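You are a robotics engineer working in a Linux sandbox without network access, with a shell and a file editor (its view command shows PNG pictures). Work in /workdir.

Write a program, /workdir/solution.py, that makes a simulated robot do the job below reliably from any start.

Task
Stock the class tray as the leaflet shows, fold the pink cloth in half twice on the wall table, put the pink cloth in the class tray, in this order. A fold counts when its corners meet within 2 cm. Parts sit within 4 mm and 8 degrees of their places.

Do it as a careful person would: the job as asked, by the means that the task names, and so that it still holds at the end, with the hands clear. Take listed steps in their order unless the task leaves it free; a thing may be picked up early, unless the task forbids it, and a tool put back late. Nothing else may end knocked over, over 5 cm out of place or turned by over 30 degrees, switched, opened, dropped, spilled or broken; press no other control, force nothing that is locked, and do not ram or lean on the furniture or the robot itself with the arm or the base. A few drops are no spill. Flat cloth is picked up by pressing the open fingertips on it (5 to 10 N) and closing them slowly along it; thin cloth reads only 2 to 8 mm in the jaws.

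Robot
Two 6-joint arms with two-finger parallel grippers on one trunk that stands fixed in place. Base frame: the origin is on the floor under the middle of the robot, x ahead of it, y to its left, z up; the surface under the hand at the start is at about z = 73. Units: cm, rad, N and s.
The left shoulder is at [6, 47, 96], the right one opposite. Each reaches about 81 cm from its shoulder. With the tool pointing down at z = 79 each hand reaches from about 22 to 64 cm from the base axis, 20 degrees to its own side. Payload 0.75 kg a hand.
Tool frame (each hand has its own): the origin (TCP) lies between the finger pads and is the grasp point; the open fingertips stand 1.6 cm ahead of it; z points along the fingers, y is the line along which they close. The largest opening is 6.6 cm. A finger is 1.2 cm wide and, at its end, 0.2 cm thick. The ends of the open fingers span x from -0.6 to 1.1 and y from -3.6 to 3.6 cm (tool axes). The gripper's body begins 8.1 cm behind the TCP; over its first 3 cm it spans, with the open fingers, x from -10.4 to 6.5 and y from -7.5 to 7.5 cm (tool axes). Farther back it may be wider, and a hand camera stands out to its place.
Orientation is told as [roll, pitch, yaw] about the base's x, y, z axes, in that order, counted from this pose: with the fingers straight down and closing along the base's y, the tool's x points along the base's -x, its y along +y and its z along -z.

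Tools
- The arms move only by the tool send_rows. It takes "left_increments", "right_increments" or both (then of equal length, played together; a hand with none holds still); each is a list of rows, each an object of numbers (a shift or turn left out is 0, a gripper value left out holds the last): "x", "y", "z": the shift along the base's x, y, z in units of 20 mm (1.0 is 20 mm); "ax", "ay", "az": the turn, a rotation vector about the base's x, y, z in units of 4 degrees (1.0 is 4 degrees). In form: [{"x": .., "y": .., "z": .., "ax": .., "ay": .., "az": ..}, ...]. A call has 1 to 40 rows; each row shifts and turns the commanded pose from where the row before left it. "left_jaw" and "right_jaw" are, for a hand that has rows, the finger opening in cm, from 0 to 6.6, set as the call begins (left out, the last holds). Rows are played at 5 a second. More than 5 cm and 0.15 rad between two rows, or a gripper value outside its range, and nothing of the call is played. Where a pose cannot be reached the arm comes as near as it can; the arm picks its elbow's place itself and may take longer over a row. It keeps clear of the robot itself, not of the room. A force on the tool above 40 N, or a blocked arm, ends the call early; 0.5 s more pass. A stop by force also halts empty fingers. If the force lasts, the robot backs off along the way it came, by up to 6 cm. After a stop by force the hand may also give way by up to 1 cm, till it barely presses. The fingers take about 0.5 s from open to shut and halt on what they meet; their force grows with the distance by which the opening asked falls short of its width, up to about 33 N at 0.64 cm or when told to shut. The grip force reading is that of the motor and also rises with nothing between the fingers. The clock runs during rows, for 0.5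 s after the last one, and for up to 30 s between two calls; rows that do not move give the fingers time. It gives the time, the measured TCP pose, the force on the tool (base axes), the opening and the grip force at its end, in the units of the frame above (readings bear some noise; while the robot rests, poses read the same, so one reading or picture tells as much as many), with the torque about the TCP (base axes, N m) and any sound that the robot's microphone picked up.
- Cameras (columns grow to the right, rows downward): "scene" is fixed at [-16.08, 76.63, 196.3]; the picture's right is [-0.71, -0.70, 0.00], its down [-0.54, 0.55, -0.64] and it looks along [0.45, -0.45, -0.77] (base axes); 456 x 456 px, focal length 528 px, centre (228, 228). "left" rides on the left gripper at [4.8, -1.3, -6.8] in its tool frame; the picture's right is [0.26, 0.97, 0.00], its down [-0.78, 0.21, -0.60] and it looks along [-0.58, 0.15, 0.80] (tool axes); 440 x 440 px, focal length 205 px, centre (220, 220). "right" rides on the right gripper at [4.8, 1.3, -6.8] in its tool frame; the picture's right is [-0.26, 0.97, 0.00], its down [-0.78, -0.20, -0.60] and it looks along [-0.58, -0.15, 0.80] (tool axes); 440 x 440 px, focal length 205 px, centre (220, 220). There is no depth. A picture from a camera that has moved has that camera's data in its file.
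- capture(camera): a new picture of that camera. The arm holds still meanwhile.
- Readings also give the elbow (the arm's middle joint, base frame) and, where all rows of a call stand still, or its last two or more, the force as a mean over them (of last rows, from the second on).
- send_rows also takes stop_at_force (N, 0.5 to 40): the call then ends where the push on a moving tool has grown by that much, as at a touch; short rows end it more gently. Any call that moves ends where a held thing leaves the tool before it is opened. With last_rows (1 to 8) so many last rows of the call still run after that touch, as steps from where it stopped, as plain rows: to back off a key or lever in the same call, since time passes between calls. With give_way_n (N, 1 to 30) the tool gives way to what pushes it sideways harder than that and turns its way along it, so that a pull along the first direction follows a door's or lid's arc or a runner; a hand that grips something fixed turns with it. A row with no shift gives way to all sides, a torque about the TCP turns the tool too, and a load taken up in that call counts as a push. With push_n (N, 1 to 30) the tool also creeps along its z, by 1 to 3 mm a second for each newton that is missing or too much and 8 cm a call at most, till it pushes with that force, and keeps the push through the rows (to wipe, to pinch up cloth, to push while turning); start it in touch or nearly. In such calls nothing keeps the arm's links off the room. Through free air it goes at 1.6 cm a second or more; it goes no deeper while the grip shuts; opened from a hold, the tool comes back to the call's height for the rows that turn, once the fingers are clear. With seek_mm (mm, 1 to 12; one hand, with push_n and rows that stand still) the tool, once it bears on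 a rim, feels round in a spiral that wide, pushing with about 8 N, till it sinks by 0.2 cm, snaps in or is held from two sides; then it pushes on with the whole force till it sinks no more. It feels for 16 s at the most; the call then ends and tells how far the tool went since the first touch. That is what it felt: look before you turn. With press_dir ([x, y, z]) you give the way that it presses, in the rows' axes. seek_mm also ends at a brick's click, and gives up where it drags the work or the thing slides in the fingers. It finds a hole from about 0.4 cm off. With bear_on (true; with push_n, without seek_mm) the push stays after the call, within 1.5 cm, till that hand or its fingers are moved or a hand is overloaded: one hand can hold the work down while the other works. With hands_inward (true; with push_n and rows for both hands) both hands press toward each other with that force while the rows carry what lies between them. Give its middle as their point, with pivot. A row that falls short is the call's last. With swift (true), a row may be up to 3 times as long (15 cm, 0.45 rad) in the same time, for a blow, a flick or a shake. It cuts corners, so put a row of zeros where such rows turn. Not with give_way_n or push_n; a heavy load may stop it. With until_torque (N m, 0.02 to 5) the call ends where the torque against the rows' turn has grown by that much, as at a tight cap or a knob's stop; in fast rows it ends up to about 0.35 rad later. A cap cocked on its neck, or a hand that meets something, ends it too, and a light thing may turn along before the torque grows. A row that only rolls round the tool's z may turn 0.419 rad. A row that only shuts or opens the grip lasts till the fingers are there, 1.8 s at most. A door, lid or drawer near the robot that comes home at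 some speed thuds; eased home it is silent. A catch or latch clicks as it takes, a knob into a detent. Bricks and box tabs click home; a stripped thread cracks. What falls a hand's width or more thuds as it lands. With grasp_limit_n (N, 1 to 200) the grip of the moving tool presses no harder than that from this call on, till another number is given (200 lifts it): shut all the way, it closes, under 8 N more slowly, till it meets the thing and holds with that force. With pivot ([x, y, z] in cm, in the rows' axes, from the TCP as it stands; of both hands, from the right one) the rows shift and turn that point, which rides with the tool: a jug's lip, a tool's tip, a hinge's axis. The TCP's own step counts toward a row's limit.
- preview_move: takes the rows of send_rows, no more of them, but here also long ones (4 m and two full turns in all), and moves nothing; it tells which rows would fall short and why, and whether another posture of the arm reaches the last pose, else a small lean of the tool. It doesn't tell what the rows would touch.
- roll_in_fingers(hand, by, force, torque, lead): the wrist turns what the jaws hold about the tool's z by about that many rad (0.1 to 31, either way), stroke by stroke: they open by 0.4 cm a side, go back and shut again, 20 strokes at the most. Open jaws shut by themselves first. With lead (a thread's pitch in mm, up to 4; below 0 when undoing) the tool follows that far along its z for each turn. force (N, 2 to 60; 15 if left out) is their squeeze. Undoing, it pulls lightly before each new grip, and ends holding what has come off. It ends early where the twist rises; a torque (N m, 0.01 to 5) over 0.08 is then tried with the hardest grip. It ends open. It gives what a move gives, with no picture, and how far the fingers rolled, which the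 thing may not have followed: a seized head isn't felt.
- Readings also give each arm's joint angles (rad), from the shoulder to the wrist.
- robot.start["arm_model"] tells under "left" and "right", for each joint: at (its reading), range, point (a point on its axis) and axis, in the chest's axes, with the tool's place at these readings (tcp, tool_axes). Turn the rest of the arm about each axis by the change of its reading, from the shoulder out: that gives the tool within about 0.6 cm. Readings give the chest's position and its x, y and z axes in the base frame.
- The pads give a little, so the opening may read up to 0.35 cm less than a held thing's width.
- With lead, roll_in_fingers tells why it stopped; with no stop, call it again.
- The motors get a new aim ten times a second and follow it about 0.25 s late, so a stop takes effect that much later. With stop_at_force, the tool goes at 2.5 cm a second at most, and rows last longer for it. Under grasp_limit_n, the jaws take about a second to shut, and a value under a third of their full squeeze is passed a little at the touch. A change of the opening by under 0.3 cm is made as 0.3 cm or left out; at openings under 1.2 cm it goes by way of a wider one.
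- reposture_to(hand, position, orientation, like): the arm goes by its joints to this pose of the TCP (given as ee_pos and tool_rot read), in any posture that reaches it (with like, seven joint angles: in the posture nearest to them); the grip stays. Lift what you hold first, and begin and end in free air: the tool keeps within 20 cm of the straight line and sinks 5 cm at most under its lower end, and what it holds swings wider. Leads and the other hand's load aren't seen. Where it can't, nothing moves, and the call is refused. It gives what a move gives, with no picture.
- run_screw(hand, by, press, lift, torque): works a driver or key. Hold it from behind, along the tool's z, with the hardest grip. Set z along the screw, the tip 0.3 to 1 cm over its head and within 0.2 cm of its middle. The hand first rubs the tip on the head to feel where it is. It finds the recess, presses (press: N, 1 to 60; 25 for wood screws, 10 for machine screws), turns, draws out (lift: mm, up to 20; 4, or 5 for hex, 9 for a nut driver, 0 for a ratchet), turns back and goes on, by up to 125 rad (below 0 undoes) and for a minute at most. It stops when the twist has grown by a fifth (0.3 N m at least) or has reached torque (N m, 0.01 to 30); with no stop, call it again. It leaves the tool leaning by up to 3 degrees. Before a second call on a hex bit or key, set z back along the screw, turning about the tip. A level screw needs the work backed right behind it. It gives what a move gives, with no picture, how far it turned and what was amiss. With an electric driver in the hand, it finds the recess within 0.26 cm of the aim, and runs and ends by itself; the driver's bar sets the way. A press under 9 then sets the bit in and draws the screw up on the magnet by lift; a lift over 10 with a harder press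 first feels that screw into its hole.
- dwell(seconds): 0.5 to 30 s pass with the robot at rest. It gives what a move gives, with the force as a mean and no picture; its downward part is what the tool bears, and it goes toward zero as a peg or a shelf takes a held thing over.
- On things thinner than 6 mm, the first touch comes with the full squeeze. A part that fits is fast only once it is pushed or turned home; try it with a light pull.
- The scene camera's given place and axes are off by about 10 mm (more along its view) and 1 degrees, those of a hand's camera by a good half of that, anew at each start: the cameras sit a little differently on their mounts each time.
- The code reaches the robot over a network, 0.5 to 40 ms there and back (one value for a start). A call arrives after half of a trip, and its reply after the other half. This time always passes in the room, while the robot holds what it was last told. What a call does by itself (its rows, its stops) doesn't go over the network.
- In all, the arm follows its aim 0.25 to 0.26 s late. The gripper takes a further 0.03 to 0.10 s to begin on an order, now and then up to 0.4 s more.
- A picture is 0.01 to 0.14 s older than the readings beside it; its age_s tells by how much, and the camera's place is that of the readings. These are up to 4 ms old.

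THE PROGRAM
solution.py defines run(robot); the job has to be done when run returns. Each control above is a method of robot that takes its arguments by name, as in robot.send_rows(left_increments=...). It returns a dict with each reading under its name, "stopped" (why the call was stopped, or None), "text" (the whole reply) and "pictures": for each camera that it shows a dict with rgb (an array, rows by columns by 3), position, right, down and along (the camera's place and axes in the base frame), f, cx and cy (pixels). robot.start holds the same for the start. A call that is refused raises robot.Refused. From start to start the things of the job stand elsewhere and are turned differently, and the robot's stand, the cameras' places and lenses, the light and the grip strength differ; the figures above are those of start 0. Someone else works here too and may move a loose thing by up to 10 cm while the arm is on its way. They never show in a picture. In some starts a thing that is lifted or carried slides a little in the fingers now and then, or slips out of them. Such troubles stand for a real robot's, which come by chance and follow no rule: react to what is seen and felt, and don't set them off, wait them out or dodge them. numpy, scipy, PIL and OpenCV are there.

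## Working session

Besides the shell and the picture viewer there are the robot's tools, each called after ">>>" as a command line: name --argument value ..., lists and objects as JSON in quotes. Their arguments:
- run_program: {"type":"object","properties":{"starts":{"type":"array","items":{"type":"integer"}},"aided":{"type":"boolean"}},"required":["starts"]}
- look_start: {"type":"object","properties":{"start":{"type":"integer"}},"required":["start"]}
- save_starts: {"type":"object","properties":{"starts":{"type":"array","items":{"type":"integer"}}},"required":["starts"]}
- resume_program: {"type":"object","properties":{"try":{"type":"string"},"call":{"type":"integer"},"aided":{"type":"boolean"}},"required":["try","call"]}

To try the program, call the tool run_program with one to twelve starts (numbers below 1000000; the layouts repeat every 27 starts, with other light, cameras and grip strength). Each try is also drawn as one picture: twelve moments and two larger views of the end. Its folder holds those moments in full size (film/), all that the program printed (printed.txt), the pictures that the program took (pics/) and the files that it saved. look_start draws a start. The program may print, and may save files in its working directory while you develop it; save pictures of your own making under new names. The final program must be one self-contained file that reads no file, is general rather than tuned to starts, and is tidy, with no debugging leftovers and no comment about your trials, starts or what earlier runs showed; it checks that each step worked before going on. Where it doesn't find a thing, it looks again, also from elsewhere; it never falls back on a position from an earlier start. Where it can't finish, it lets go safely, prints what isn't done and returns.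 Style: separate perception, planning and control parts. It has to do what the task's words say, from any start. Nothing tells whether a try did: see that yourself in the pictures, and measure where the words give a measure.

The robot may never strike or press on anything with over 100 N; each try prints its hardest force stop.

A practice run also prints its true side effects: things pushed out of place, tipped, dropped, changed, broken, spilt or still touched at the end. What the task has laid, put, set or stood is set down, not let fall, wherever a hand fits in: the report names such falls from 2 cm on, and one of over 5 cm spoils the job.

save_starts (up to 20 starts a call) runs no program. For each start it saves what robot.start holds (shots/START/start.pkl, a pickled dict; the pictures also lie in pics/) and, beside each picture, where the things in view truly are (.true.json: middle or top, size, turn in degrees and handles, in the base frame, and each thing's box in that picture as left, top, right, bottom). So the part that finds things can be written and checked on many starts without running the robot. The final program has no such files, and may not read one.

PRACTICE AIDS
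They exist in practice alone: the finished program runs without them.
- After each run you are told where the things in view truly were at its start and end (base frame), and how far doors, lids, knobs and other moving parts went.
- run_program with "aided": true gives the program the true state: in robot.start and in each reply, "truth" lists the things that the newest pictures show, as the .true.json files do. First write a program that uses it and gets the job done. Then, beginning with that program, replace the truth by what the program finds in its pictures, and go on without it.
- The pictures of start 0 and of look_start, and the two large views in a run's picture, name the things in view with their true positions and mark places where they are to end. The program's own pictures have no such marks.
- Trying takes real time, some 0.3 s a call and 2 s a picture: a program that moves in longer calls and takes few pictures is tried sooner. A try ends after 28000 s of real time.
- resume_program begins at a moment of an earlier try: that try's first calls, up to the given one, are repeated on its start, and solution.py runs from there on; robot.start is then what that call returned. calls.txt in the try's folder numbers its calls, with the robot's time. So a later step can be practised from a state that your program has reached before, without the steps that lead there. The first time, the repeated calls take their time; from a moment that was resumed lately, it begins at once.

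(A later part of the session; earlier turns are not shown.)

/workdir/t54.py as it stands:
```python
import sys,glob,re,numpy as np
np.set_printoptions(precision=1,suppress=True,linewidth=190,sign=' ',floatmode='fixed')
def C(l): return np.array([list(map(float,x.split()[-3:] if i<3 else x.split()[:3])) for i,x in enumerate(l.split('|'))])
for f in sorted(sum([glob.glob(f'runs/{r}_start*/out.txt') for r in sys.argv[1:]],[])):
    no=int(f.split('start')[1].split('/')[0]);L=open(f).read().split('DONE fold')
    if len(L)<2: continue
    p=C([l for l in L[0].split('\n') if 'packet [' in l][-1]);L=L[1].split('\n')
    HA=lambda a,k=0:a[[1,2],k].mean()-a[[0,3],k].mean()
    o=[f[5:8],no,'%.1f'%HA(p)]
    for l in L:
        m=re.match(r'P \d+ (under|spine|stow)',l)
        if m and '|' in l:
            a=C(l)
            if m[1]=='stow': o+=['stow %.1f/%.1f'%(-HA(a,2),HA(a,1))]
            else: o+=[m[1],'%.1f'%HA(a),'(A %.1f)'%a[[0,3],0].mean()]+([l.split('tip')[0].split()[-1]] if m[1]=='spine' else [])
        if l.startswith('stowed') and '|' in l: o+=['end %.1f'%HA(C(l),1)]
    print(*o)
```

>>> run_program --starts '[351,352,354,356,357,359,361,364,369,372,374,376]' --aided true

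```text
start 351: the program ran to its end; ended at 322 s after 217 calls; force stops 0; side effects: none; picture: runs/084_start351/film.png
truly, at the start (base frame, cm): class tray middle [53.4, -29.7, 76.4], turned -93.0 degrees; ribbon spool middle [43.7, 37.9, 74.5], turned 152.0 degrees; ribbon spool middle [48.1, 51.0, 74.2], turned -62.0 degrees; ribbon spool middle [45.3, 25.8, 73.9], turned 90.0 degrees; ribbon spool middle [36.4, 48.5, 74.4], turned -161.0 degrees; ribbon spool middle [73.2, 49.2, 73.9], turned -35.0 degrees; stamen tube middle [35.3, 34.2, 76.4], turned -33.0 degrees; stamen tube middle [38.0, 26.5, 73.9], turned 175.0 degrees; stamen tube middle [51.9, 33.8, 77.0], turned -110.0 degrees; stamen tube middle [72.5, 34.0, 76.4], turned -66.0 degrees; tint pot middle [57.7, 36.3, 75.7], turned -70.0 degrees; tint pot middle [59.5, 43.9, 75.7], turned 123.0 degrees; pink cloth middle [49.1, 2.8, 73.1], its own corners [[35.4, 19.5, 73.1], [34.9, -13.7, 73.1], [62.6, -13.5, 73.1], [63.2, 18.6, 73.1]], 98% lying open; wall table top [56.1, 5.0, 73.0], turned -90.0 degrees; class tray top [47.6, -29.5, 73.5], turned -93.0 degrees; leaflet middle [72.6, 7.3, 87.7], turned -88.0 degrees
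truly, at the end (base frame, cm): class tray middle [53.4, -29.7, 76.4], turned -93.0 degrees; ribbon spool middle [43.7, 37.9, 74.5], turned 152.0 degrees; ribbon spool middle [48.1, 51.0, 74.2], turned -62.0 degrees; ribbon spool middle [45.3, 25.8, 73.9], turned 90.0 degrees; ribbon spool middle [36.4, 48.5, 74.4], turned -161.0 degrees; ribbon spool middle [73.2, 49.2, 73.9], turned -35.0 degrees; stamen tube middle [35.3, 34.2, 76.4], turned -33.0 degrees; stamen tube middle [38.0, 26.5, 73.9], turned 175.0 degrees; stamen tube middle [72.5, 34.0, 76.4], turned -66.0 degrees; tint pot middle [57.7, 36.3, 75.7], turned -70.0 degrees; tint pot middle [59.5, 43.9, 75.7], turned 123.0 degrees; pink cloth middle [46.7, -30.1, 73.7], its own corners [[52.9, -21.7, 73.8], [52.7, -21.9, 73.7], [52.6, -22.4, 73.6], [53.2, -22.2, 73.8]], 26% lying open; wall table top [56.1, 5.0, 73.0], turned -90.0 degrees; class tray top [47.6, -29.5, 73.5], turned -93.0 degrees; parts board middle [52.2, 39.5, 74.1], turned -90.0 degrees

start 352: the program ran to its end; ended at 290 s after 194 calls; force stops 0; side effects: none; picture: runs/084_start352/film.png
truly, at the start (base frame, cm): class tray middle [58.3, -30.9, 76.4], turned -88.0 degrees; ribbon spool middle [35.8, 43.5, 74.3], turned 88.0 degrees; ribbon spool middle [53.8, 51.9, 73.9], turned 106.0 degrees; ribbon spool middle [40.4, 51.0, 74.2], turned -170.0 degrees; ribbon spool middle [48.6, 32.9, 74.5], turned -166.0 degrees; ribbon spool middle [40.9, 26.0, 73.9], turned -171.0 degrees; stamen tube middle [75.9, 39.3, 76.4], turned 57.0 degrees; stamen tube middle [56.9, 26.4, 73.9], turned 169.0 degrees; stamen tube middle [60.5, 52.0, 76.4], turned 2.0 degrees; stamen tube middle [47.2, 26.2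, 76.4], turned -57.0 degrees; tint pot middle [74.5, 48.4, 75.1], turned 117.0 degrees; tint pot middle [53.3, 39.5, 75.7], turned 138.0 degrees; pink cloth middle [51.6, 3.6, 73.1], its own corners [[36.9, 19.6, 73.1], [38.5, -13.7, 73.1], [66.3, -11.8, 73.4], [64.8, 20.3, 73.1]], 100% lying open; wall table top [56.1, 5.0, 73.0], turned -90.0 degrees; class tray top [52.5, -31.0, 73.5], turned -88.0 degrees; parts board middle [52.2, 39.5, 74.1], turned -90.0 degrees
truly, at the end (base frame, cm): class tray middle [58.3, -30.9, 76.4], turned -88.0 degrees; ribbon spool middle [35.8, 43.5, 74.3], turned 88.0 degrees; ribbon spool middle [53.8, 51.9, 73.9], turned 106.0 degrees; ribbon spool middle [40.4, 51.0, 74.2], turned -170.0 degrees; ribbon spool middle [48.6, 32.9, 74.5], turned -166.0 degrees; ribbon spool middle [40.9, 26.0, 73.9], turned -171.0 degrees; stamen tube middle [75.9, 39.3, 76.4], turned 57.0 degrees; stamen tube middle [56.9, 26.4, 73.9], turned 169.0 degrees; stamen tube middle [60.5, 52.0, 76.4], turned 2.0 degrees; stamen tube middle [47.2, 26.4, 76.4], turned -56.0 degrees; tint pot middle [74.5, 48.4, 75.1], turned 117.0 degrees; tint pot middle [53.3, 39.5, 75.7], turned 138.0 degrees; pink cloth middle [51.8, -31.2, 73.8], its own corners [[57.8, -21.8, 73.6], [56.2, -22.6, 73.6], [57.1, -23.3, 73.6], [58.0, -22.5, 73.6]], 27% lying open; wall table top [56.1, 5.0, 73.0], turned -90.0 degrees; class tray top [52.5, -31.0, 73.5], turned -88.0 degrees; parts board middle [52.2, 39.5, 74.1], turned -90.0 degrees

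start 354: the program ran to its end; ended at 309 s after 214 calls; force stops 0; side effects: none; picture: runs/084_start354/film.png
truly, at the start (base frame, cm): class tray middle [51.9, -31.5, 76.4], turned -90.0 degrees; ribbon spool middle [51.1, 30.3, 74.5], turned -39.0 degrees; ribbon spool middle [44.3, 42.1, 74.5], turned 59.0 degrees; ribbon spool middle [42.8, 28.4, 74.3], turned -56.0 degrees; ribbon spool middle [66.1, 29.9, 73.9], turned 19.0 degrees; ribbon spool middle [69.2, 39.4, 73.9], turned 43.0 degrees; stamen tube middle [31.8, 31.0, 77.0], turned -46.0 degrees; stamen tube middle [36.4, 29.8, 77.0], turned 139.0 degrees; stamen tube middle [48.9, 51.8, 76.4], turned -14.0 degrees; stamen tube middle [69.7, 50.4, 76.4], turned -81.0 degrees; tint pot middle [33.9, 52.8, 75.1], turned 10.0 degrees; tint pot middle [42.3, 52.1, 75.1], turned -87.0 degrees; pink cloth middle [45.5, 3.9, 73.1], its own corners [[30.0, 19.0, 73.1], [33.2, -14.1, 73.1], [60.7, -10.8, 73.1], [57.8, 21.2, 73.1]], 99% lying open; wall table top [51.1, 5.0, 73.0], turned -90.0 degrees; class tray top [46.1, -31.5, 73.5], turned -90.0 degrees; parts board middle [46.7, 38.9, 74.1], turned -90.0 degrees
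truly, at the end (base frame, cm): class tray middle [51.9, -31.5, 76.4], turned -90.0 degrees; ribbon spool middle [51.1, 30.3, 74.5], turned -39.0 degrees; ribbon spool middle [44.3, 42.1, 74.5], turned 59.0 degrees; ribbon spool middle [42.8, 28.4, 74.3], turned -56.0 degrees; ribbon spool middle [66.1, 29.9, 73.9], turned 19.0 degrees; ribbon spool middle [69.2, 39.4, 73.9], turned 43.0 degrees; stamen tube middle [31.8, 31.0, 77.0], turned -46.0 degrees; stamen tube middle [36.4, 29.8, 77.0], turned 139.0 degrees; stamen tube middle [48.9, 51.8, 76.4], turned -14.0 degrees; stamen tube middle [69.7, 50.4, 76.4], turned -81.0 degrees; tint pot middle [33.9, 52.8, 75.1], turned 10.0 degrees; tint pot middle [42.3, 52.1, 75.1], turned -87.0 degrees; pink cloth middle [45.7, -32.2, 73.8], its own corners [[52.1, -23.8, 73.7], [52.2, -24.3, 73.7], [52.0, -24.7, 73.6], [52.7, -24.6, 73.8]], 27% lying open; wall table top [51.1, 5.0, 73.0], turned -90.0 degrees; class tray top [46.1, -31.5, 73.5], turned -90.0 degrees; parts board middle [46.7, 38.9, 74.1], turned -90.0 degrees

start 356: the program ran to its end; ended at 339 s after 235 calls; force stops 0; side effects: none; picture: runs/084_start356/film.png
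truly, at the start (base frame, cm): class tray middle [58.0, -25.3, 76.4], turned -87.0 degrees; ribbon spool middle [48.1, 50.5, 74.5], turned 157.0 degrees; ribbon spool middle [74.6, 40.5, 73.9], turned -40.0 degrees; ribbon spool middle [45.7, 31.8, 73.9], turned 47.0 degrees; ribbon spool middle [59.6, 52.3, 74.5], turned -175.0 degrees; ribbon spool middle [69.0, 53.4, 74.3], turned 155.0 degrees; stamen tube middle [54.6, 30.7, 76.4], turned 79.0 degrees; stamen tube middle [53.0, 41.4, 77.0], turned -12.0 degrees; stamen tube middle [42.0, 58.5, 73.8], turned 0.0 degrees; stamen tube middle [54.5, 48.4, 77.0], turned 117.0 degrees; tint pot middle [57.1, 42.2, 75.7], turned -116.0 degrees; tint pot middle [47.6, 57.7, 75.1], turned 47.0 degrees; pink cloth middle [46.7, 11.4, 73.1], its own corners [[32.8, 27.9, 73.1], [32.8, -5.3, 73.1], [60.4, -4.7, 73.1], [60.6, 27.4, 73.1]], 98% lying open; class tray top [52.3, -25.6, 73.5], turned -87.0 degrees; parts board middle [52.2, 44.5, 74.1], turned -90.0 degrees; leaflet middle [73.5, 11.5, 87.7], turned -90.0 degrees
truly, at the end (base frame, cm): class tray middle [58.0, -25.3, 76.4], turned -87.0 degrees; ribbon spool middle [48.1, 50.5, 74.5], turned 157.0 degrees; ribbon spool middle [74.6, 40.5, 73.9], turned -40.0 degrees; ribbon spool middle [45.7, 31.8, 73.9], turned 47.0 degrees; ribbon spool middle [59.6, 52.3, 74.5], turned -175.0 degrees; ribbon spool middle [69.0, 53.4, 74.3], turned 155.0 degrees; stamen tube middle [42.0, 58.5, 73.8], turned 0.0 degrees; stamen tube middle [54.5, 48.4, 77.0], turned 117.0 degrees; tint pot middle [57.1, 42.2, 75.7], turned -116.0 degrees; tint pot middle [47.6, 57.7, 75.1], turned 47.0 degrees; pink cloth middle [52.4, -25.4, 73.8], its own corners [[57.9, -16.2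, 73.6], [57.6, -16.9, 73.6], [57.9, -17.5, 73.6], [58.2, -16.7, 73.7]], 26% lying open; wall table top [56.1, 10.0, 73.0], turned -90.0 degrees; class tray top [52.3, -25.6, 73.5], turned -87.0 degrees; parts board middle [52.2, 44.5, 74.1], turned -90.0 degrees; leaflet middle [73.5, 11.5, 87.7], turned -90.0 degrees

start 357: the program ran to its end; ended at 319 s after 217 calls; force stops 0; side effects: none; picture: runs/084_start357/film.png
truly, at the start (base frame, cm): class tray middle [54.1, -35.1, 76.4], turned 96.0 degrees; ribbon spool middle [31.1, 22.8, 74.2], turned 25.0 degrees; ribbon spool middle [40.9, 46.0, 74.2], turned -35.0 degrees; ribbon spool middle [30.4, 37.5, 74.3], turned -5.0 degrees; ribbon spool middle [69.5, 35.1, 73.9], turned -56.0 degrees; ribbon spool middle [54.4, 47.5, 73.9], turned -151.0 degrees; stamen tube middle [44.8, 29.5, 77.0], turned 24.0 degrees; stamen tube middle [66.1, 31.8, 73.8], turned 87.0 degrees; stamen tube middle [53.5, 26.3, 77.0], turned -6.0 degrees; stamen tube middle [44.4, 35.8, 77.0], turned -97.0 degrees; tint pot middle [32.3, 30.1, 75.7], turned -103.0 degrees; tint pot middle [68.1, 42.4, 75.1], turned -100.0 degrees; pink cloth middle [45.7, 1.5, 73.1], its own corners [[31.8, 18.0, 73.1], [31.7, -15.2, 73.1], [59.4, -14.6, 73.1], [59.6, 17.5, 73.1]], 98% lying open; wall table top [51.0, 0.0, 73.0], turned -90.0 degrees; class tray top [59.8, -34.5, 73.5], turned 96.0 degrees; parts board middle [47.2, 34.5, 74.1], turned -90.0 degrees
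truly, at the end (base frame, cm): class tray middle [54.1, -35.1, 76.4], turned 96.0 degrees; ribbon spool middle [31.1, 22.8, 74.2], turned 25.0 degrees; ribbon spool middle [40.9, 46.0, 74.2], turned -35.0 degrees; ribbon spool middle [30.4, 37.5, 74.3], turned -5.0 degrees; ribbon spool middle [69.5, 35.1, 73.9], turned -56.0 degrees; ribbon spool middle [54.4, 47.5, 73.9], turned -151.0 degrees; stamen tube middle [44.8, 29.5, 77.0], turned 24.0 degrees; stamen tube middle [66.1, 31.8, 73.8], turned 87.0 degrees; stamen tube middle [53.5, 26.3, 77.0], turned -6.0 degrees; stamen tube middle [44.4, 35.8, 77.0], turned -97.0 degrees; tint pot middle [32.3, 30.1, 75.7], turned -103.0 degrees; tint pot middle [68.1, 42.4, 75.1], turned -100.0 degrees; pink cloth middle [58.7, -35.2, 73.7], its own corners [[63.2, -25.8, 73.8], [63.6, -26.1, 73.8], [63.5, -26.7, 73.6], [63.3, -26.2, 73.9]], 26% lying open; wall table top [51.0, 0.0, 73.0], turned -90.0 degrees; class tray top [59.8, -34.5, 73.5], turned 96.0 degrees; parts board middle [47.2, 34.5, 74.1], turned -90.0 degrees

start 359: the program ran to its end; ended at 314 s after 209 calls; force stops 0; side effects: none; picture: runs/084_start359/film.png
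truly, at the start (base frame, cm): class tray middle [51.4, -34.0, 76.4], turned -88.0 degrees; ribbon spool middle [33.2, 46.8, 73.9], turned -4.0 degrees; ribbon spool middle [39.4, 37.7, 74.5], turned -78.0 degrees; ribbon spool middle [50.1, 23.2, 74.2], turned 14.0 degrees; ribbon spool middle [44.4, 49.2, 73.9], turned 100.0 degrees; ribbon spool middle [51.2, 31.5, 74.5], turned 122.0 degrees; stamen tube middle [28.8, 40.1, 76.4], turned 18.0 degrees; stamen tube middle [34.4, 28.7, 77.0], turned -81.0 degrees; stamen tube middle [68.0, 40.3, 76.4], turned -100.0 degrees; stamen tube middle [33.6, 38.5, 77.0], turned 139.0 degrees; tint pot middle [44.3, 30.5, 75.7], turned 82.0 degrees; tint pot middle [38.6, 27.1, 75.7], turned -45.0 degrees; pink cloth middle [44.7, -2.9, 73.1], its own corners [[29.9, 12.8, 73.1], [31.7, -20.3, 73.1], [59.3, -18.2, 73.1], [57.7, 13.8, 73.1]], 99% lying open; wall table top [51.0, 0.0, 73.0], turned -90.0 degrees; class tray top [45.6, -34.2, 73.5], turned -88.0 degrees; parts board middle [47.2, 34.5, 74.1], turned -90.0 degrees
truly, at the end (base frame, cm): class tray middle [51.4, -34.0, 76.4], turned -88.0 degrees; ribbon spool middle [33.2, 46.8, 73.9], turned -4.0 degrees; ribbon spool middle [39.4, 37.7, 74.5], turned -78.0 degrees; ribbon spool middle [50.7, 23.3, 74.2], turned 15.0 degrees; ribbon spool middle [44.4, 49.2, 73.9], turned 100.0 degrees; ribbon spool middle [51.2, 31.5, 74.5], turned 122.0 degrees; stamen tube middle [28.8, 40.1, 76.4], turned 18.0 degrees; stamen tube middle [34.4, 28.7, 77.0], turned -81.0 degrees; stamen tube middle [68.0, 40.3, 76.4], turned -100.0 degrees; stamen tube middle [33.6, 38.5, 77.0], turned 139.0 degrees; tint pot middle [44.3, 30.5, 75.7], turned 82.0 degrees; tint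 pot middle [38.6, 27.1, 75.7], turned -45.0 degrees; pink cloth middle [44.3, -34.8, 73.8], its own corners [[48.7, -25.5, 73.8], [49.5, -26.0, 73.7], [49.1, -26.4, 73.6], [49.0, -25.6, 73.8]], 26% lying open; wall table top [51.0, 0.0, 73.0], turned -90.0 degrees; class tray top [45.6, -34.2, 73.5], turned -88.0 degrees; parts board middle [47.2, 34.5, 74.1], turned -90.0 degrees

start 361: the program ran to its end; ended at 351 s after 237 calls; force stops 0; side effects: none; picture: runs/084_start361/film.png
truly, at the start (base frame, cm): class tray middle [57.0, -39.4, 76.4], turned -90.0 degrees; ribbon spool middle [35.7, 25.1, 74.3], turned 1.0 degrees; ribbon spool middle [47.2, 17.1, 73.9], turned -57.0 degrees; ribbon spool middle [34.9, 35.7, 74.2], turned -27.0 degrees; ribbon spool middle [56.9, 21.9, 74.5], turned 44.0 degrees; ribbon spool middle [59.4, 30.6, 74.5], turned 50.0 degrees; stamen tube middle [71.1, 26.8, 73.8], turned 89.0 degrees; stamen tube middle [64.2, 14.1, 76.4], turned -87.0 degrees; stamen tube middle [37.3, 41.8, 76.4], turned 129.0 degrees; stamen tube middle [75.1, 33.4, 76.4], turned -65.0 degrees; tint pot middle [41.9, 33.0, 75.7], turned -7.0 degrees; tint pot middle [50.6, 31.7, 75.7], turned -15.0 degrees; pink cloth middle [50.6, -5.6, 73.1], its own corners [[38.4, 12.2, 73.1], [35.0, -20.8, 73.1], [62.6, -23.0, 73.1], [66.1, 8.9, 73.1]], 99% lying open; wall table top [56.0, -5.0, 73.0], turned -90.0 degrees; class tray top [51.3, -39.4, 73.5], turned -90.0 degrees; parts board middle [52.2, 29.5, 74.1], turned -90.0 degrees
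truly, at the end (base frame, cm): class tray middle [57.0, -39.4, 76.4], turned -90.0 degrees; ribbon spool middle [47.3, 17.3, 73.9], turned -53.0 degrees; ribbon spool middle [34.9, 35.7, 74.2], turned -27.0 degrees; ribbon spool middle [56.9, 21.9, 74.5], turned 44.0 degrees; ribbon spool middle [59.4, 30.6, 74.5], turned 50.0 degrees; stamen tube middle [37.3, 41.8, 76.4], turned 129.0 degrees; stamen tube middle [75.1, 33.4, 76.4], turned -65.0 degrees; tint pot middle [41.9, 33.0, 75.7], turned -7.0 degrees; tint pot middle [50.6, 31.7, 75.7], turned -15.0 degrees; pink cloth middle [50.4, -39.7, 73.8], its own corners [[56.1, -30.7, 73.8], [56.2, -31.3, 73.7], [56.4, -31.9, 73.7], [55.4, -30.9, 73.8]], 26% lying open; wall table top [56.0, -5.0, 73.0], turned -90.0 degrees; class tray top [51.3, -39.4, 73.5], turned -90.0 degrees; parts board middle [52.2, 29.5, 74.1], turned -90.0 degrees; leaflet middle [73.7, -4.9, 87.7], turned -90.0 degrees

start 364: the program ran to its end; ended at 314 s after 211 calls; force stops 0; side effects: none; picture: runs/084_start364/film.png
truly, at the start (base frame, cm): class tray middle [49.8, -35.0, 76.4], turned -93.0 degrees; ribbon spool middle [53.2, 26.9, 74.5], turned -4.0 degrees; ribbon spool middle [38.9, 22.3, 73.9], turned 3.0 degrees; ribbon spool middle [31.1, 46.6, 73.9], turned 155.0 degrees; ribbon spool middle [31.3, 27.0, 74.4], turned 111.0 degrees; ribbon spool middle [33.9, 35.4, 74.5], turned -179.0 degrees; stamen tube middle [39.1, 35.0, 77.0], turned 158.0 degrees; stamen tube middle [41.8, 42.7, 77.0], turned -175.0 degrees; stamen tube middle [48.2, 41.3, 77.0], turned -66.0 degrees; stamen tube middle [67.5, 32.1, 76.4], turned -87.0 degrees; tint pot middle [69.3, 43.5, 75.1], turned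 -131.0 degrees; tint pot middle [65.2, 28.9, 74.3], turned 94.0 degrees; pink cloth middle [42.9, -2.8, 73.1], its own corners [[29.1, 13.8, 73.1], [28.8, -19.4, 73.1], [56.5, -19.0, 73.1], [56.9, 13.1, 73.1]], 100% lying open; wall table top [51.0, 0.0, 73.0], turned -90.0 degrees; class tray top [44.1, -34.7, 73.5], turned -93.0 degrees; leaflet middle [68.0, 2.1, 87.7], turned -91.0 degrees
truly, at the end (base frame, cm): class tray middle [49.8, -35.0, 76.4], turned -93.0 degrees; ribbon spool middle [53.4, 27.5, 74.5], turned -9.0 degrees; ribbon spool middle [38.9, 22.3, 73.9], turned 3.0 degrees; ribbon spool middle [31.1, 46.6, 73.9], turned 155.0 degrees; ribbon spool middle [31.3, 27.0, 74.4], turned 111.0 degrees; ribbon spool middle [33.9, 35.4, 74.5], turned -179.0 degrees; stamen tube middle [39.1, 35.0, 77.0], turned 158.0 degrees; stamen tube middle [48.2, 41.3, 77.0], turned -66.0 degrees; stamen tube middle [67.5, 32.1, 76.4], turned -87.0 degrees; tint pot middle [69.3, 43.5, 75.1], turned -131.0 degrees; tint pot middle [65.2, 28.9, 74.3], turned 94.0 degrees; pink cloth middle [43.5, -33.3, 73.7], its own corners [[50.3, -25.6, 73.8], [50.4, -25.5, 73.7], [50.6, -26.6, 73.6], [50.5, -26.0, 73.8]], 26% lying open; wall table top [51.0, 0.0, 73.0], turned -90.0 degrees; class tray top [44.1, -34.7, 73.5], turned -93.0 degrees; parts board middle [47.2, 34.5, 74.1], turned -90.0 degrees; leaflet middle [68.0, 2.1, 87.7], turned -91.0 degrees

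start 369: the program ran to its end; ended at 319 s after 210 calls; force stops 0; side effects: none; picture: runs/084_start369/film.png
truly, at the start (base frame, cm): class tray middle [52.3, -29.8, 76.4], turned -91.0 degrees; ribbon spool middle [38.0, 36.5, 74.5], turned 149.0 degrees; ribbon spool middle [74.6, 44.7, 73.9], turned -104.0 degrees; ribbon spool middle [49.1, 38.6, 74.5], turned 146.0 degrees; ribbon spool middle [59.4, 51.8, 73.9], turned 61.0 degrees; ribbon spool middle [51.6, 50.2, 74.3], turned 81.0 degrees; stamen tube middle [43.4, 47.1, 77.0], turned -29.0 degrees; stamen tube middle [39.9, 48.8, 77.0], turned -74.0 degrees; stamen tube middle [62.0, 25.5, 76.4], turned -161.0 degrees; stamen tube middle [58.9, 45.7, 77.0], turned -159.0 degrees; tint pot middle [54.3, 26.8, 75.1], turned 7.0 degrees; tint pot middle [45.7, 31.2, 75.7], turned 82.0 degrees; pink cloth middle [48.2, 2.9, 73.1], its own corners [[35.2, 20.2, 73.1], [33.4, -13.0, 73.1], [61.0, -13.9, 73.1], [63.0, 18.1, 73.1]], 99% lying open; wall table top [56.1, 5.0, 73.0], turned -90.0 degrees; class tray top [46.6, -29.8, 73.5], turned -91.0 degrees; parts board middle [52.2, 39.5, 74.1], turned -90.0 degrees
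truly, at the end (base frame, cm): class tray middle [52.3, -29.8, 76.4], turned -91.0 degrees; ribbon spool middle [38.0, 36.5, 74.5], turned 149.0 degrees; ribbon spool middle [74.6, 44.7, 73.9], turned -104.0 degrees; ribbon spool middle [49.1, 38.6, 74.5], turned 146.0 degrees; ribbon spool middle [59.4, 51.8, 73.9], turned 61.0 degrees; ribbon spool middle [51.6, 50.2, 74.3], turned 81.0 degrees; stamen tube middle [43.4, 47.1, 77.0], turned -29.0 degrees; stamen tube middle [39.9, 48.8, 77.0], turned -74.0 degrees; stamen tube middle [62.0, 25.5, 76.4], turned -161.0 degrees; stamen tube middle [58.9, 45.7, 77.0], turned -159.0 degrees; tint pot middle [54.7, 27.3, 75.1], turned 3.0 degrees; pink cloth middle [45.9, -30.3, 73.8], its own corners [[52.5, -22.0, 73.8], [51.9, -22.3, 73.6], [52.1, -22.6, 73.6], [52.6, -22.3, 73.8]], 26% lying open; wall table top [56.1, 5.0, 73.0], turned -90.0 degrees; class tray top [46.6, -29.8, 73.5], turned -91.0 degrees; parts board middle [52.2, 39.5, 74.1], turned -90.0 degrees

start 372: the program ran to its end; ended at 313 s after 210 calls; force stops 0; side effects: none; picture: runs/084_start372/film.png
truly, at the start (base frame, cm): class tray middle [46.9, -35.1, 76.4], turned -93.0 degrees; ribbon spool middle [43.5, 44.2, 74.5], turned -116.0 degrees; ribbon spool middle [33.1, 39.2, 74.5], turned -145.0 degrees; ribbon spool middle [42.4, 27.8, 74.5], turned 129.0 degrees; ribbon spool middle [30.4, 47.1, 73.9], turned 1.0 degrees; ribbon spool middle [52.9, 35.0, 74.5], turned 77.0 degrees; stamen tube middle [32.2, 28.6, 77.0], turned 81.0 degrees; stamen tube middle [70.7, 38.6, 76.4], turned -105.0 degrees; stamen tube middle [67.0, 29.3, 76.4], turned 47.0 degrees; stamen tube middle [53.0, 40.2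, 77.0], turned 66.0 degrees; tint pot middle [68.0, 34.2, 75.1], turned 178.0 degrees; tint pot middle [53.1, 46.5, 75.1], turned 90.0 degrees; pink cloth middle [44.2, 4.1, 73.1], its own corners [[28.7, 19.2, 73.1], [32.0, -13.9, 73.1], [59.5, -10.6, 73.1], [56.4, 21.4, 73.1]], 99% lying open; wall table top [51.0, 0.0, 73.0], turned -90.0 degrees; class tray top [41.1, -34.8, 73.5], turned -93.0 degrees; parts board middle [47.2, 34.5, 74.1], turned -90.0 degrees
truly, at the end (base frame, cm): class tray middle [46.9, -35.1, 76.4], turned -93.0 degrees; ribbon spool middle [43.5, 44.2, 74.5], turned -116.0 degrees; ribbon spool middle [33.1, 39.2, 74.5], turned -145.0 degrees; ribbon spool middle [42.4, 27.8, 74.5], turned 129.0 degrees; ribbon spool middle [30.4, 47.1, 73.9], turned 1.0 degrees; ribbon spool middle [52.9, 35.0, 74.5], turned 77.0 degrees; stamen tube middle [32.2, 28.6, 77.0], turned 81.0 degrees; stamen tube middle [70.7, 38.6, 76.4], turned -105.0 degrees; stamen tube middle [67.0, 29.3, 76.4], turned 47.0 degrees; stamen tube middle [53.0, 40.2, 77.0], turned 66.0 degrees; tint pot middle [68.0, 34.2, 75.1], turned 178.0 degrees; tint pot middle [53.1, 46.5, 75.1], turned 90.0 degrees; pink cloth middle [40.6, -34.0, 73.8], its own corners [[47.9, -26.6, 73.7], [47.6, -26.5, 73.7], [47.6, -27.2, 73.6], [47.8, -27.0, 73.8]], 26% lying open; wall table top [51.0, 0.0, 73.0], turned -90.0 degrees; class tray top [41.1, -34.8, 73.5], turned -93.0 degrees; parts board middle [47.2, 34.5, 74.1], turned -90.0 degrees

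start 374: the program ran to its end; ended at 348 s after 242 calls; force stops 0; side effects: none; picture: runs/084_start374/film.png
truly, at the start (base frame, cm): class tray middle [55.7, -20.7, 76.4], turned -91.0 degrees; ribbon spool middle [69.5, 57.5, 74.3], turned 158.0 degrees; ribbon spool middle [49.0, 54.2, 74.5], turned 179.0 degrees; ribbon spool middle [42.8, 47.9, 74.5], turned 98.0 degrees; ribbon spool middle [74.3, 46.3, 73.9], turned -63.0 degrees; ribbon spool middle [35.3, 39.9, 74.2], turned -149.0 degrees; stamen tube middle [62.2, 34.5, 76.4], turned 38.0 degrees; stamen tube middle [55.9, 35.6, 76.4], turned -157.0 degrees; stamen tube middle [50.5, 36.3, 76.4], turned -178.0 degrees; stamen tube middle [57.7, 48.9, 77.0], turned 56.0 degrees; tint pot middle [43.8, 35.3, 75.1], turned -28.0 degrees; pink cloth middle [51.1, 11.5, 73.1], its own corners [[37.4, 28.2, 73.1], [36.9, -5.0, 73.1], [64.6, -4.8, 73.1], [65.2, 27.3, 73.1]], 100% lying open; wall table top [56.1, 15.0, 73.0], turned -90.0 degrees; class tray top [49.9, -20.6, 73.5], turned -91.0 degrees
truly, at the end (base frame, cm): class tray middle [55.7, -20.7, 76.4], turned -91.0 degrees; ribbon spool middle [69.5, 57.5, 74.3], turned 158.0 degrees; ribbon spool middle [49.0, 54.2, 74.5], turned 179.0 degrees; ribbon spool middle [42.8, 47.9, 74.5], turned 98.0 degrees; ribbon spool middle [74.3, 46.3, 73.9], turned -63.0 degrees; ribbon spool middle [35.3, 39.9, 74.2], turned -149.0 degrees; stamen tube middle [62.2, 34.5, 76.4], turned 38.0 degrees; stamen tube middle [50.5, 36.3, 76.4], turned -178.0 degrees; stamen tube middle [57.7, 48.9, 77.0], turned 56.0 degrees; tint pot middle [38.9, 63.0, 75.1], turned -73.0 degrees; tint pot middle [43.8, 35.3, 75.1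], turned -28.0 degrees; pink cloth middle [50.1, -21.1, 73.8], its own corners [[56.0, -12.1, 73.6], [57.6, -14.6, 73.7], [57.4, -15.0, 73.6], [56.1, -12.4, 73.6]], 27% lying open; wall table top [56.1, 15.0, 73.0], turned -90.0 degrees; class tray top [49.9, -20.6, 73.5], turned -91.0 degrees; parts board middle [52.9, 49.6, 74.1], turned -91.0 degrees

start 376: the program ran to its end; ended at 325 s after 220 calls; force stops 0; side effects: none; picture: runs/084_start376/film.png
truly, at the start (base frame, cm): class tray middle [55.2, -39.7, 76.4], turned 82.0 degrees; ribbon spool middle [52.3, 19.5, 74.4], turned 72.0 degrees; ribbon spool middle [34.2, 30.0, 74.5], turned -138.0 degrees; ribbon spool middle [69.3, 24.6, 73.9], turned -137.0 degrees; ribbon spool middle [54.1, 29.6, 74.5], turned -49.0 degrees; ribbon spool middle [36.1, 37.9, 74.5], turned 73.0 degrees; stamen tube middle [43.1, 31.1, 77.0], turned 43.0 degrees; stamen tube middle [64.7, 42.3, 76.4], turned 96.0 degrees; stamen tube middle [71.6, 30.6, 76.4], turned -115.0 degrees; stamen tube middle [52.7, 38.8, 77.0], turned 120.0 degrees; tint pot middle [69.7, 37.6, 75.1], turned 103.0 degrees; tint pot middle [46.1, 36.6, 75.7], turned -96.0 degrees; pink cloth middle [45.7, -3.5, 73.1], its own corners [[31.8, 13.0, 73.1], [31.7, -20.2, 73.1], [59.4, -19.6, 73.1], [59.6, 12.5, 73.1]], 98% lying open; wall table top [51.0, -5.0, 73.0], turned -90.0 degrees; class tray top [60.9, -40.5, 73.5], turned 82.0 degrees; parts board middle [47.2, 29.5, 74.1], turned -90.0 degrees
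truly, at the end (base frame, cm): class tray middle [55.2, -39.7, 76.4], turned 82.0 degrees; ribbon spool middle [52.3, 19.7, 74.5], turned 72.0 degrees; ribbon spool middle [69.3, 24.6, 73.9], turned -137.0 degrees; ribbon spool middle [36.1, 37.9, 74.5], turned 73.0 degrees; stamen tube middle [64.7, 42.3, 76.4], turned 96.0 degrees; stamen tube middle [71.6, 30.6, 76.4], turned -115.0 degrees; stamen tube middle [52.7, 38.8, 77.0], turned 120.0 degrees; tint pot middle [69.7, 37.6, 75.1], turned 103.0 degrees; pink cloth middle [58.9, -36.6, 74.7], its own corners [[58.1, -23.1, 73.1], [53.9, -26.8, 77.0], [66.6, -34.6, 73.6], [65.1, -32.4, 73.6]], 29% lying open; wall table top [51.0, -5.0, 73.0], turned -90.0 degrees; class tray top [60.9, -40.5, 73.5], turned 82.0 degrees; parts board middle [47.2, 29.5, 74.1], turned -90.0 degrees
```

```bash
cd /workdir; python t47.py 084; python t51.py 084; python t54.py 084; for s in runs/084_start*; do echo $s $(grep "packet size" $s/out.txt) $(grep -c "TROUBLE scoop" $s/out.txt); done | cut -c15-
```

```text
084_351  1 hang [ 12.4  12.5  12.8  12.7] strip [-0.4  0.6] x [ 0.8  0.2  0.7] y [-0.3 -0.3 -1.5] 1.7 tray [ 0.5  0.3 -0.2] [-0.3 -0.5 -0.6] 0.8 0.25
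084_352  1 hang [ 12.4  12.3  12.2  10.0] strip [-0.1  1.2] x [ 0.9 -0.7  0.2] y [-0.1 -0.1 -1.6] 1.7 tray [ 0.7 -0.1 -0.8] [-0.2 -1.8 -0.9] 1.8 0.87
084_354  1 hang [ 12.2  12.2  12.4  12.4] strip [-0.3  0.9] x [ 1.1 -0.3  0.6] y [-0.3  0.2 -1.4] 1.8 tray [ 0.8  0.3 -0.1] [-0.6 -0.5 -0.7] 1.0 0.24
084_356  1 hang [ 12.6  12.6  12.8  12.6] strip [-0.3  0.3] x [ 0.4 -0.7 -0.3] y [-0.2 -0.3 -0.9] 1.1 tray [ 0.5 -0.2 -0.8] [-0.3 -0.6 -0.3] 1.3 0.31
084_357  1 hang [ 12.5  12.6  12.4  12.3] strip [-0.3  1.9] x [ 0.6 -1.0  0.0] y [-0.3  0.9 -1.2] 2.3 tray [ 0.4  0.1 -0.5] [-0.1  0.3  0.2] 0.9 0.23
084_359  1 hang [ 12.5  12.7  12.5  11.7] strip [-0.5  0.1] x [ 0.3 -0.3 -0.2] y [-0.3  0.4 -0.4] 0.9 tray [ 0.1 -0.4 -0.8] [-0.3  0.5  0.1] 1.0 0.36
084_361  1 hang [ 11.6  12.2  12.6  12.4] strip [ 0.7  1.8] x [ 0.1 -0.6 -0.7] y [ 1.0  0.7  0.0] 1.3 tray [ 0.2 -0.4 -1.0] [ 0.7  0.8  1.0] 1.4 0.25
084_364  1 hang [ 10.5  12.6  12.5  12.3] strip [ 0.0  1.2] x [ 0.2 -1.4 -1.5] y [-0.1  1.1 -0.2] 2.0 tray [ 0.4  0.5 -0.6] [-0.2 -0.1  0.1] 1.1 0.22
084_369  1 hang [ 12.8  13.4  12.7  12.5] strip [ 0.1  1.3] x [ 0.6  0.1  0.8] y [ 0.1 -0.1 -0.9] 1.2 tray [ 0.3  0.0 -0.3] [-0.1 -0.7 -0.5] 0.7 0.26
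084_372  1 hang [ 12.5  12.7  12.6  12.5] strip [ 0.2  0.1] x [ 0.5 -0.7  0.2] y [ 0.3  0.0 -0.4] 1.2 tray [ 0.4  0.5 -0.2] [ 0.1 -0.2 -0.2] 0.7 0.27
084_374  1 hang [ 12.3  12.5  12.7  12.4] strip [-0.5  0.3] x [ 0.3 -1.0 -0.8] y [-0.5 -0.4 -1.0] 1.3 tray [ 0.3 -2.2 -2.6] [-0.1  1.5  1.3] 3.2 0.24
084_376  1 hang [ 12.2  12.9  12.5  12.3] strip [ 1.6  1.7] x [-0.2 -1.1 -1.5] y [ 1.7  2.7  0.4] 2.9 : the folded cloth is nowhere to be seen
084 351 xf 32.25 fe-0.45 W 33.4/32.8 | yaw -2 over [ 1.9  2.1] mat [ 1.1  1.9] z-0.6 est 2.0 1.4 | yaw -3 over [ 2.4  2.4] mat [ 1.9  2.6] z-1.5 est 2.4 2.1 flap 1.9 H-A 0.1
084 352 xf 32.25 fe-0.25 W 33.4/33.2 | yaw -2 over [ 2.1  2.6] mat [ 1.7  2.7] z-0.9 est 2.4 2.2 | yaw -2 over [ 2.1  2.6] mat [ 1.7  2.7] z-0.9 est 2.4 2.2 flap 2.0 H-A -0.7
084 354 xf 27.25 fe-0.25 W 33.4/32.9 | yaw 2 over [ 2.1  2.1] mat [ 1.6  2.6] z-1.7 est 2.0 2.4 | yaw 2 over [ 2.1  2.1] mat [ 1.6  2.6] z-1.7 est 2.0 2.4 flap 2.0 H-A -0.4
084 356 xf 32.25 fe+0.15 W 33.5/32.8 | yaw -2 over [ 0.9  1.1] mat [ 0.8  1.3] z0.0 est 1.1 1.4 | yaw -2 over [ 2.1  2.1] mat [ 1.6  2.0] z-0.9 est 2.0 2.0 flap 2.1 H-A -0.7
084 357 xf 27.25 fe-0.25 W 33.5/32.9 | yaw -1 over [ 1.6  1.8] mat [ 1.0  1.6] z-0.3 est 1.9 1.6 | yaw -1 over [ 2.2  2.4] mat [ 1.9  2.5] z-1.3 est 2.3 2.5 flap 1.6 H-A -0.8
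084 359 xf 27.25 fe-0.05 W 33.5/33.0 | yaw -1 over [ 2.4  2.1] mat [ 2.0  2.2] z-0.7 est 2.4 2.5 | yaw -1 over [ 2.4  2.1] mat [ 2.0  2.2] z-0.7 est 2.4 2.5 flap 1.9 H-A -0.4
084 361 xf 32.25 fe-0.05 W 33.4/33.1 | yaw -2 over [ 2.1  1.8] mat [ 1.7  1.7] z-0.4 est 1.8 1.8 | yaw -2 over [ 2.8  2.4] mat [ 2.5  2.7] z-1.6 est 2.3 2.9 flap 2.2 H-A -0.7
084 364 xf 27.25 fe-0.05 W 33.7/32.8 | yaw 2 over [ 2.4  2.1] mat [ 2.2  2.5] z-1.4 est 2.1 2.8 | yaw 2 over [ 2.4  2.1] mat [ 2.2  2.5] z-1.4 est 2.1 2.8 flap 2.2 H-A -1.5
084 369 xf 32.25 fe-0.45 W 33.6/32.9 | yaw 4 over [ 2.6  2.4] mat [ 2.2  2.8] z-1.5 est 2.3 2.3 | yaw 4 over [ 2.6  2.4] mat [ 2.2  2.8] z-1.5 est 2.3 2.3 flap 2.1 H-A 0.1
084 372 xf 27.25 fe+0.35 W 33.6/32.9 | yaw -0 over [ 2.4  2.1] mat [ 1.8  2.3] z-0.8 est 2.2 2.2 | yaw -0 over [ 2.4  2.1] mat [ 1.8  2.3] z-0.8 est 2.2 2.2 flap 2.7 H-A -0.5
084 374 xf 32.25 fe-0.05 W 33.3/32.9 | yaw -2 over [ 1.6  1.4] mat [ 0.9  1.1] z-0.2 est 1.4 1.3 | yaw -3 over [ 2.2  2.1] mat [ 1.8  2.1] z-0.7 est 1.9 2.1 flap 2.2 H-A -1.1
084 376 xf 27.25 fe-0.45 W 33.7/33.0 | yaw -1 over [ 2.6  2.2] mat [ 2.6  2.4] z-1.3 est 2.6 2.5 | yaw -1 over [ 2.6  2.2] mat [ 2.6  2.4] z-1.3 est 2.6 2.5 flap 2.0 H-A -1.2
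084 351 0.1 under 0.0 (A 16.2) spine -0.0 (A 16.4) 0.25 stow -0.3/-0.6 stow 0.2/-0.2 end -0.2
084 352 -0.7 under -0.6 (A 16.4) spine -0.6 (A 16.4) 0.87 stow -0.7/-0.8 stow -0.0/-0.9 end -0.8
084 354 -0.4 under -0.4 (A 15.9) spine -0.4 (A 15.9) 0.24 stow -0.3/-0.7 stow 0.1/-0.3 end -0.3
084 356 -0.7 under -0.6 (A 17.2) spine -0.5 (A 18.4) 0.00 under -0.5 (A 15.9) spine -0.5 (A 16.4) 0.31 stow -0.4/-1.1 stow 0.1/-0.8 end -0.8
084 357 -0.8 under -0.8 (A 16.9) spine -0.8 (A 17.0) 0.23 stow -0.4/-0.8 stow 0.1/-0.4 end -0.4
084 359 -0.4 under -0.4 (A 16.9) spine -0.4 (A 17.1) 0.36 stow -0.4/-0.7 stow 0.1/-0.7 end -0.6
084 361 -0.7 under -0.7 (A 17.8) spine -0.7 (A 19.4) 0.00 under -0.6 (A 16.4) spine -0.6 (A 16.7) 0.25 stow -0.6/-0.1 stow 0.0/-0.8 end -0.8
084 364 -1.5 under -1.4 (A 15.8) spine -1.4 (A 16.8) 0.22 stow -0.3/-1.4 stow 0.2/-0.2 end -0.2
084 369 0.2 under 0.2 (A 15.2) spine 0.0 (A 15.2) 0.26 stow -0.2/-0.8 stow 0.1/-0.3 end -0.3
084 372 -0.5 under -0.5 (A 14.6) spine -0.5 (A 15.3) 0.27 stow 0.1/-0.8 stow 0.2/-0.1 end -0.1
084 374 -1.0 under -1.0 (A 17.5) spine -1.0 (A 19.0) 0.00 under -1.0 (A 16.1) spine -0.9 (A 16.1) 0.24 stow -1.1/-4.3 stow -0.1/-2.6 end -2.6
084 376 -1.2 under -1.2 (A 15.8) spine -1.4 (A 16.2) 0.62 stow -1.0/-7.2 stow -1.9/-2.9
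351 packet size [ 0.49 -0.08] 0
352 packet size [0.37 0.12] 0
354 packet size [0.42 0.24] 0
356 packet size [0.56 0.05] 1
357 packet size [0.23 0.28] 0
359 packet size [0.26 0.42] 0
361 packet size [0.78 0.05] 1
364 packet size [-0.7 0.49] 0
369 packet size [0.3 0.33] 0
372 packet size [-0.37 -0.12] 0
374 packet size [0.6 0.18] 1
376 packet size [-0.2 0.14] 0
```

```bash
cd /workdir && grep -v "tilt \[" runs/084_start376/out.txt | sed -n '/grab/,$p' | grep -v "led\| corner \| packet \[" | cut -c1-200 | head -40; sed -n '/DONE fold/,$p' runs/084_start374/out.txt | grep -v " packet \[" | cut -c1-200
```

```text
  grab [(array([ 0.6 , -0.09,  0.33]), 0.19, 0), (array([ 0.33, -0.18, -0.07]), 0.22, 0)]
P pinch 3.20 [ 2.7 -0.8  1.7 -1.3]
P tent [0.19, 0.22] [0.67 0.16]
P 138 f1 0.3 16.7 -12.1 | -0.2 -16.8 -12.6 | 0.6 -16.6 -12.4 | 1.4 16.3 -12.8 spread 33.5 0.19 tip [-0.02 15.59  0.05]
P 140 f1 16.9 0.4 -11.9 | -16.7 0.6 -11.7 | -16.2 -1.6 -11.9 | 16.8 -1.3 -12.3 spread 33.6 0.15 tip [15.21  1.12 -0.18]
P 142 f1 16.7 11.8 -1.5 | -16.5 11.4 -2.0 | -16.1 10.2 -2.2 | 16.7 10.6 -1.5 spread 33.2 0.15 tip [15.47  0.59 -0.03]
  150 strip [23.23 -0.47 57.74 -0.21 57.96 14.02 24.16 14.5 ] T 57.7 13.9 73.1 | 24.6 14.3 71.5 | 25.0 13.3 71.7 | 57.9 12.2 73.1 spread 33.4
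  missing -0.24
  scoop 0
P 155 under 30.8 -0.1 0.1 | -2.4 -0.2 2.4 | 0.1 -1.9 0.9 | 31.0 -1.7 0.1 spread 33.5 5.98 tip [-0.07 -4.54  2.64] miss [-0.07  0.07 -0.05]
P 160 shut 30.6 -0.1 0.1 | -2.1 -0.2 3.5 | -0.6 -2.1 1.4 | 30.8 -1.7 0.1 spread 33.1 0.19 tip [-0.26 -2.85  1.07]
  LOST AIM right [-0.98 -2.13 -1.17 -4.73  1.11  4.51] [1.11 0.45 1.89 1.07 0.26 1.19]
  164 free end [52.56 15.41 52.77  0.92 52.95 15.45] T 53.0 15.3 73.1 | 46.5 12.8 85.2 | 45.9 11.0 82.7 | 53.2 13.6 73.1 spread 14.0
P 172 closed 0.6 0.3 -0.0 | -0.7 -0.4 3.2 | -1.2 -2.7 1.5 | 1.0 -1.3 -0.0 spread 3.8 0.19 tip [-2.6  -3.45  1.12]
P 182 done 1.1 -0.2 -0.0 | 0.2 0.8 -0.0 | -0.2 -1.5 1.6 | 1.3 -1.9 -0.0 spread 2.9 1.49 tip [-2.47  0.78 10.73]
packet size [-0.2   0.14]
DONE fold 187
KEPT 187
  clear 12.00 2.38 [ 1.26  1.06  1.08 -1.15  0.85  0.23]
  low [-0.14  0.06  0.06] [ -4.4 -11.2   5.6]
  under [-0.3   0.06 -0.02] [ -6.6 -16.1   6.8]
P 192 under 15.7 7.7 -0.0 | 14.9 8.7 -0.0 | 14.4 6.4 1.6 | 16.0 6.0 -0.0 spread 2.9 6.60 tip [3.83 0.95 2.57]
  JAM 0.71
  JAM 0.59
P 203 spine 16.1 7.7 -0.0 | 15.4 8.6 -0.0 | 14.2 6.7 1.6 | 16.4 6.0 -0.0 spread 2.8 0.62 tip [2.77 0.81 1.53]
P 206 stow 0.3 30.3 -0.2 | -11.6 16.1 -0.0 | 1.8 27.3 6.9 | 1.2 27.6 5.1 spread 18.8 0.68 tip [ 2.58 18.68 16.85]
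P 208 stow -2.6 17.4 -0.2 | -6.8 13.8 3.6 | 5.9 6.0 0.3 | 4.4 8.2 0.3 spread 15.3 0.65 tip [-0.59 -6.18  1.36]
Traceback (most recent call last):
  File "solution.py", line 2464, in run
    try: go(robot)
         ~~^^^^^^^
  File "solution.py", line 2507, in go
    F.stow(c);say('DONE stow',robot.n)
    ~~~~~~^^^
  File "solution.py", line 2412, in stow
    corners = self.find_packet(tray.pose([tray.COMPARTMENT, 0, 0]))
  File "solution.py", line 2355, in find_packet
    raise Trouble("the folded cloth is nowhere to be seen")
<run_path>.Trouble: the folded cloth is nowhere to be seen

DONE fold 192
KEPT 192
  clear 17.00 2.71 [ 1.24  1.05  1.12 -1.2   0.76  0.21]
  low [-0.08  0.06  0.18] [ -7.3 -15.6   9.5]
  under [-0.62  0.34  0.16] [ -9.1 -16.2   8.2]
P 197 under 17.7 7.4 -0.0 | 16.4 7.5 0.2 | 16.6 6.9 0.3 | 17.4 7.8 -0.0 spread 1.3 6.54 tip [3.43 1.59 2.76]
P 204 spine 19.1 7.9 -0.0 | 17.9 7.9 0.2 | 18.1 7.3 0.3 | 18.8 8.3 -0.0 spread 1.3 0.00 tip [2.89 0.65 1.41]
TROUBLE scoop
  clear 22.00 4.51 [ 1.17  1.03  1.16 -1.26  0.63  0.17]
  low [-0.09 -0.02  0.21] [ -5.9 -14.8   8.6]
  under [-0.49  0.31  0.17] [-11.3 -16.1  10.7]
P 218 under 16.2 8.3 -0.0 | 15.0 8.3 0.2 | 15.2 7.7 0.3 | 15.9 8.7 -0.0 spread 1.3 6.59 tip [3.43 1.91 2.77]
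  JAM 0.86
P 227 spine 16.2 8.5 -0.0 | 15.1 8.6 0.2 | 15.2 8.2 0.2 | 15.9 8.9 -0.0 spread 1.1 0.24 tip [2.78 1.18 1.66]
P 230 stow 4.1 22.7 2.8 | 5.8 19.1 4.0 | 5.5 17.9 4.1 | 4.4 22.9 3.1 spread 5.2 0.24 tip [ 0.74 18.98 18.09]
P 232 stow 6.2 8.6 0.5 | 7.9 6.0 0.6 | 7.7 5.6 0.5 | 6.4 8.2 0.5 spread 3.4 0.24 tip [ 0.02 -6.17  1.68]
stowed [-12.45  -9.04   1.07  -9.34   2.26   8.71 -13.53   7.95] 56.0 -12.1 73.6 | 57.6 -14.6 73.7 | 57.4 -15.0 73.6 | 56.1 -12.4 73.6 spread 3.2
DONE stow 240
end 242 347.90 694.18 6.69
```

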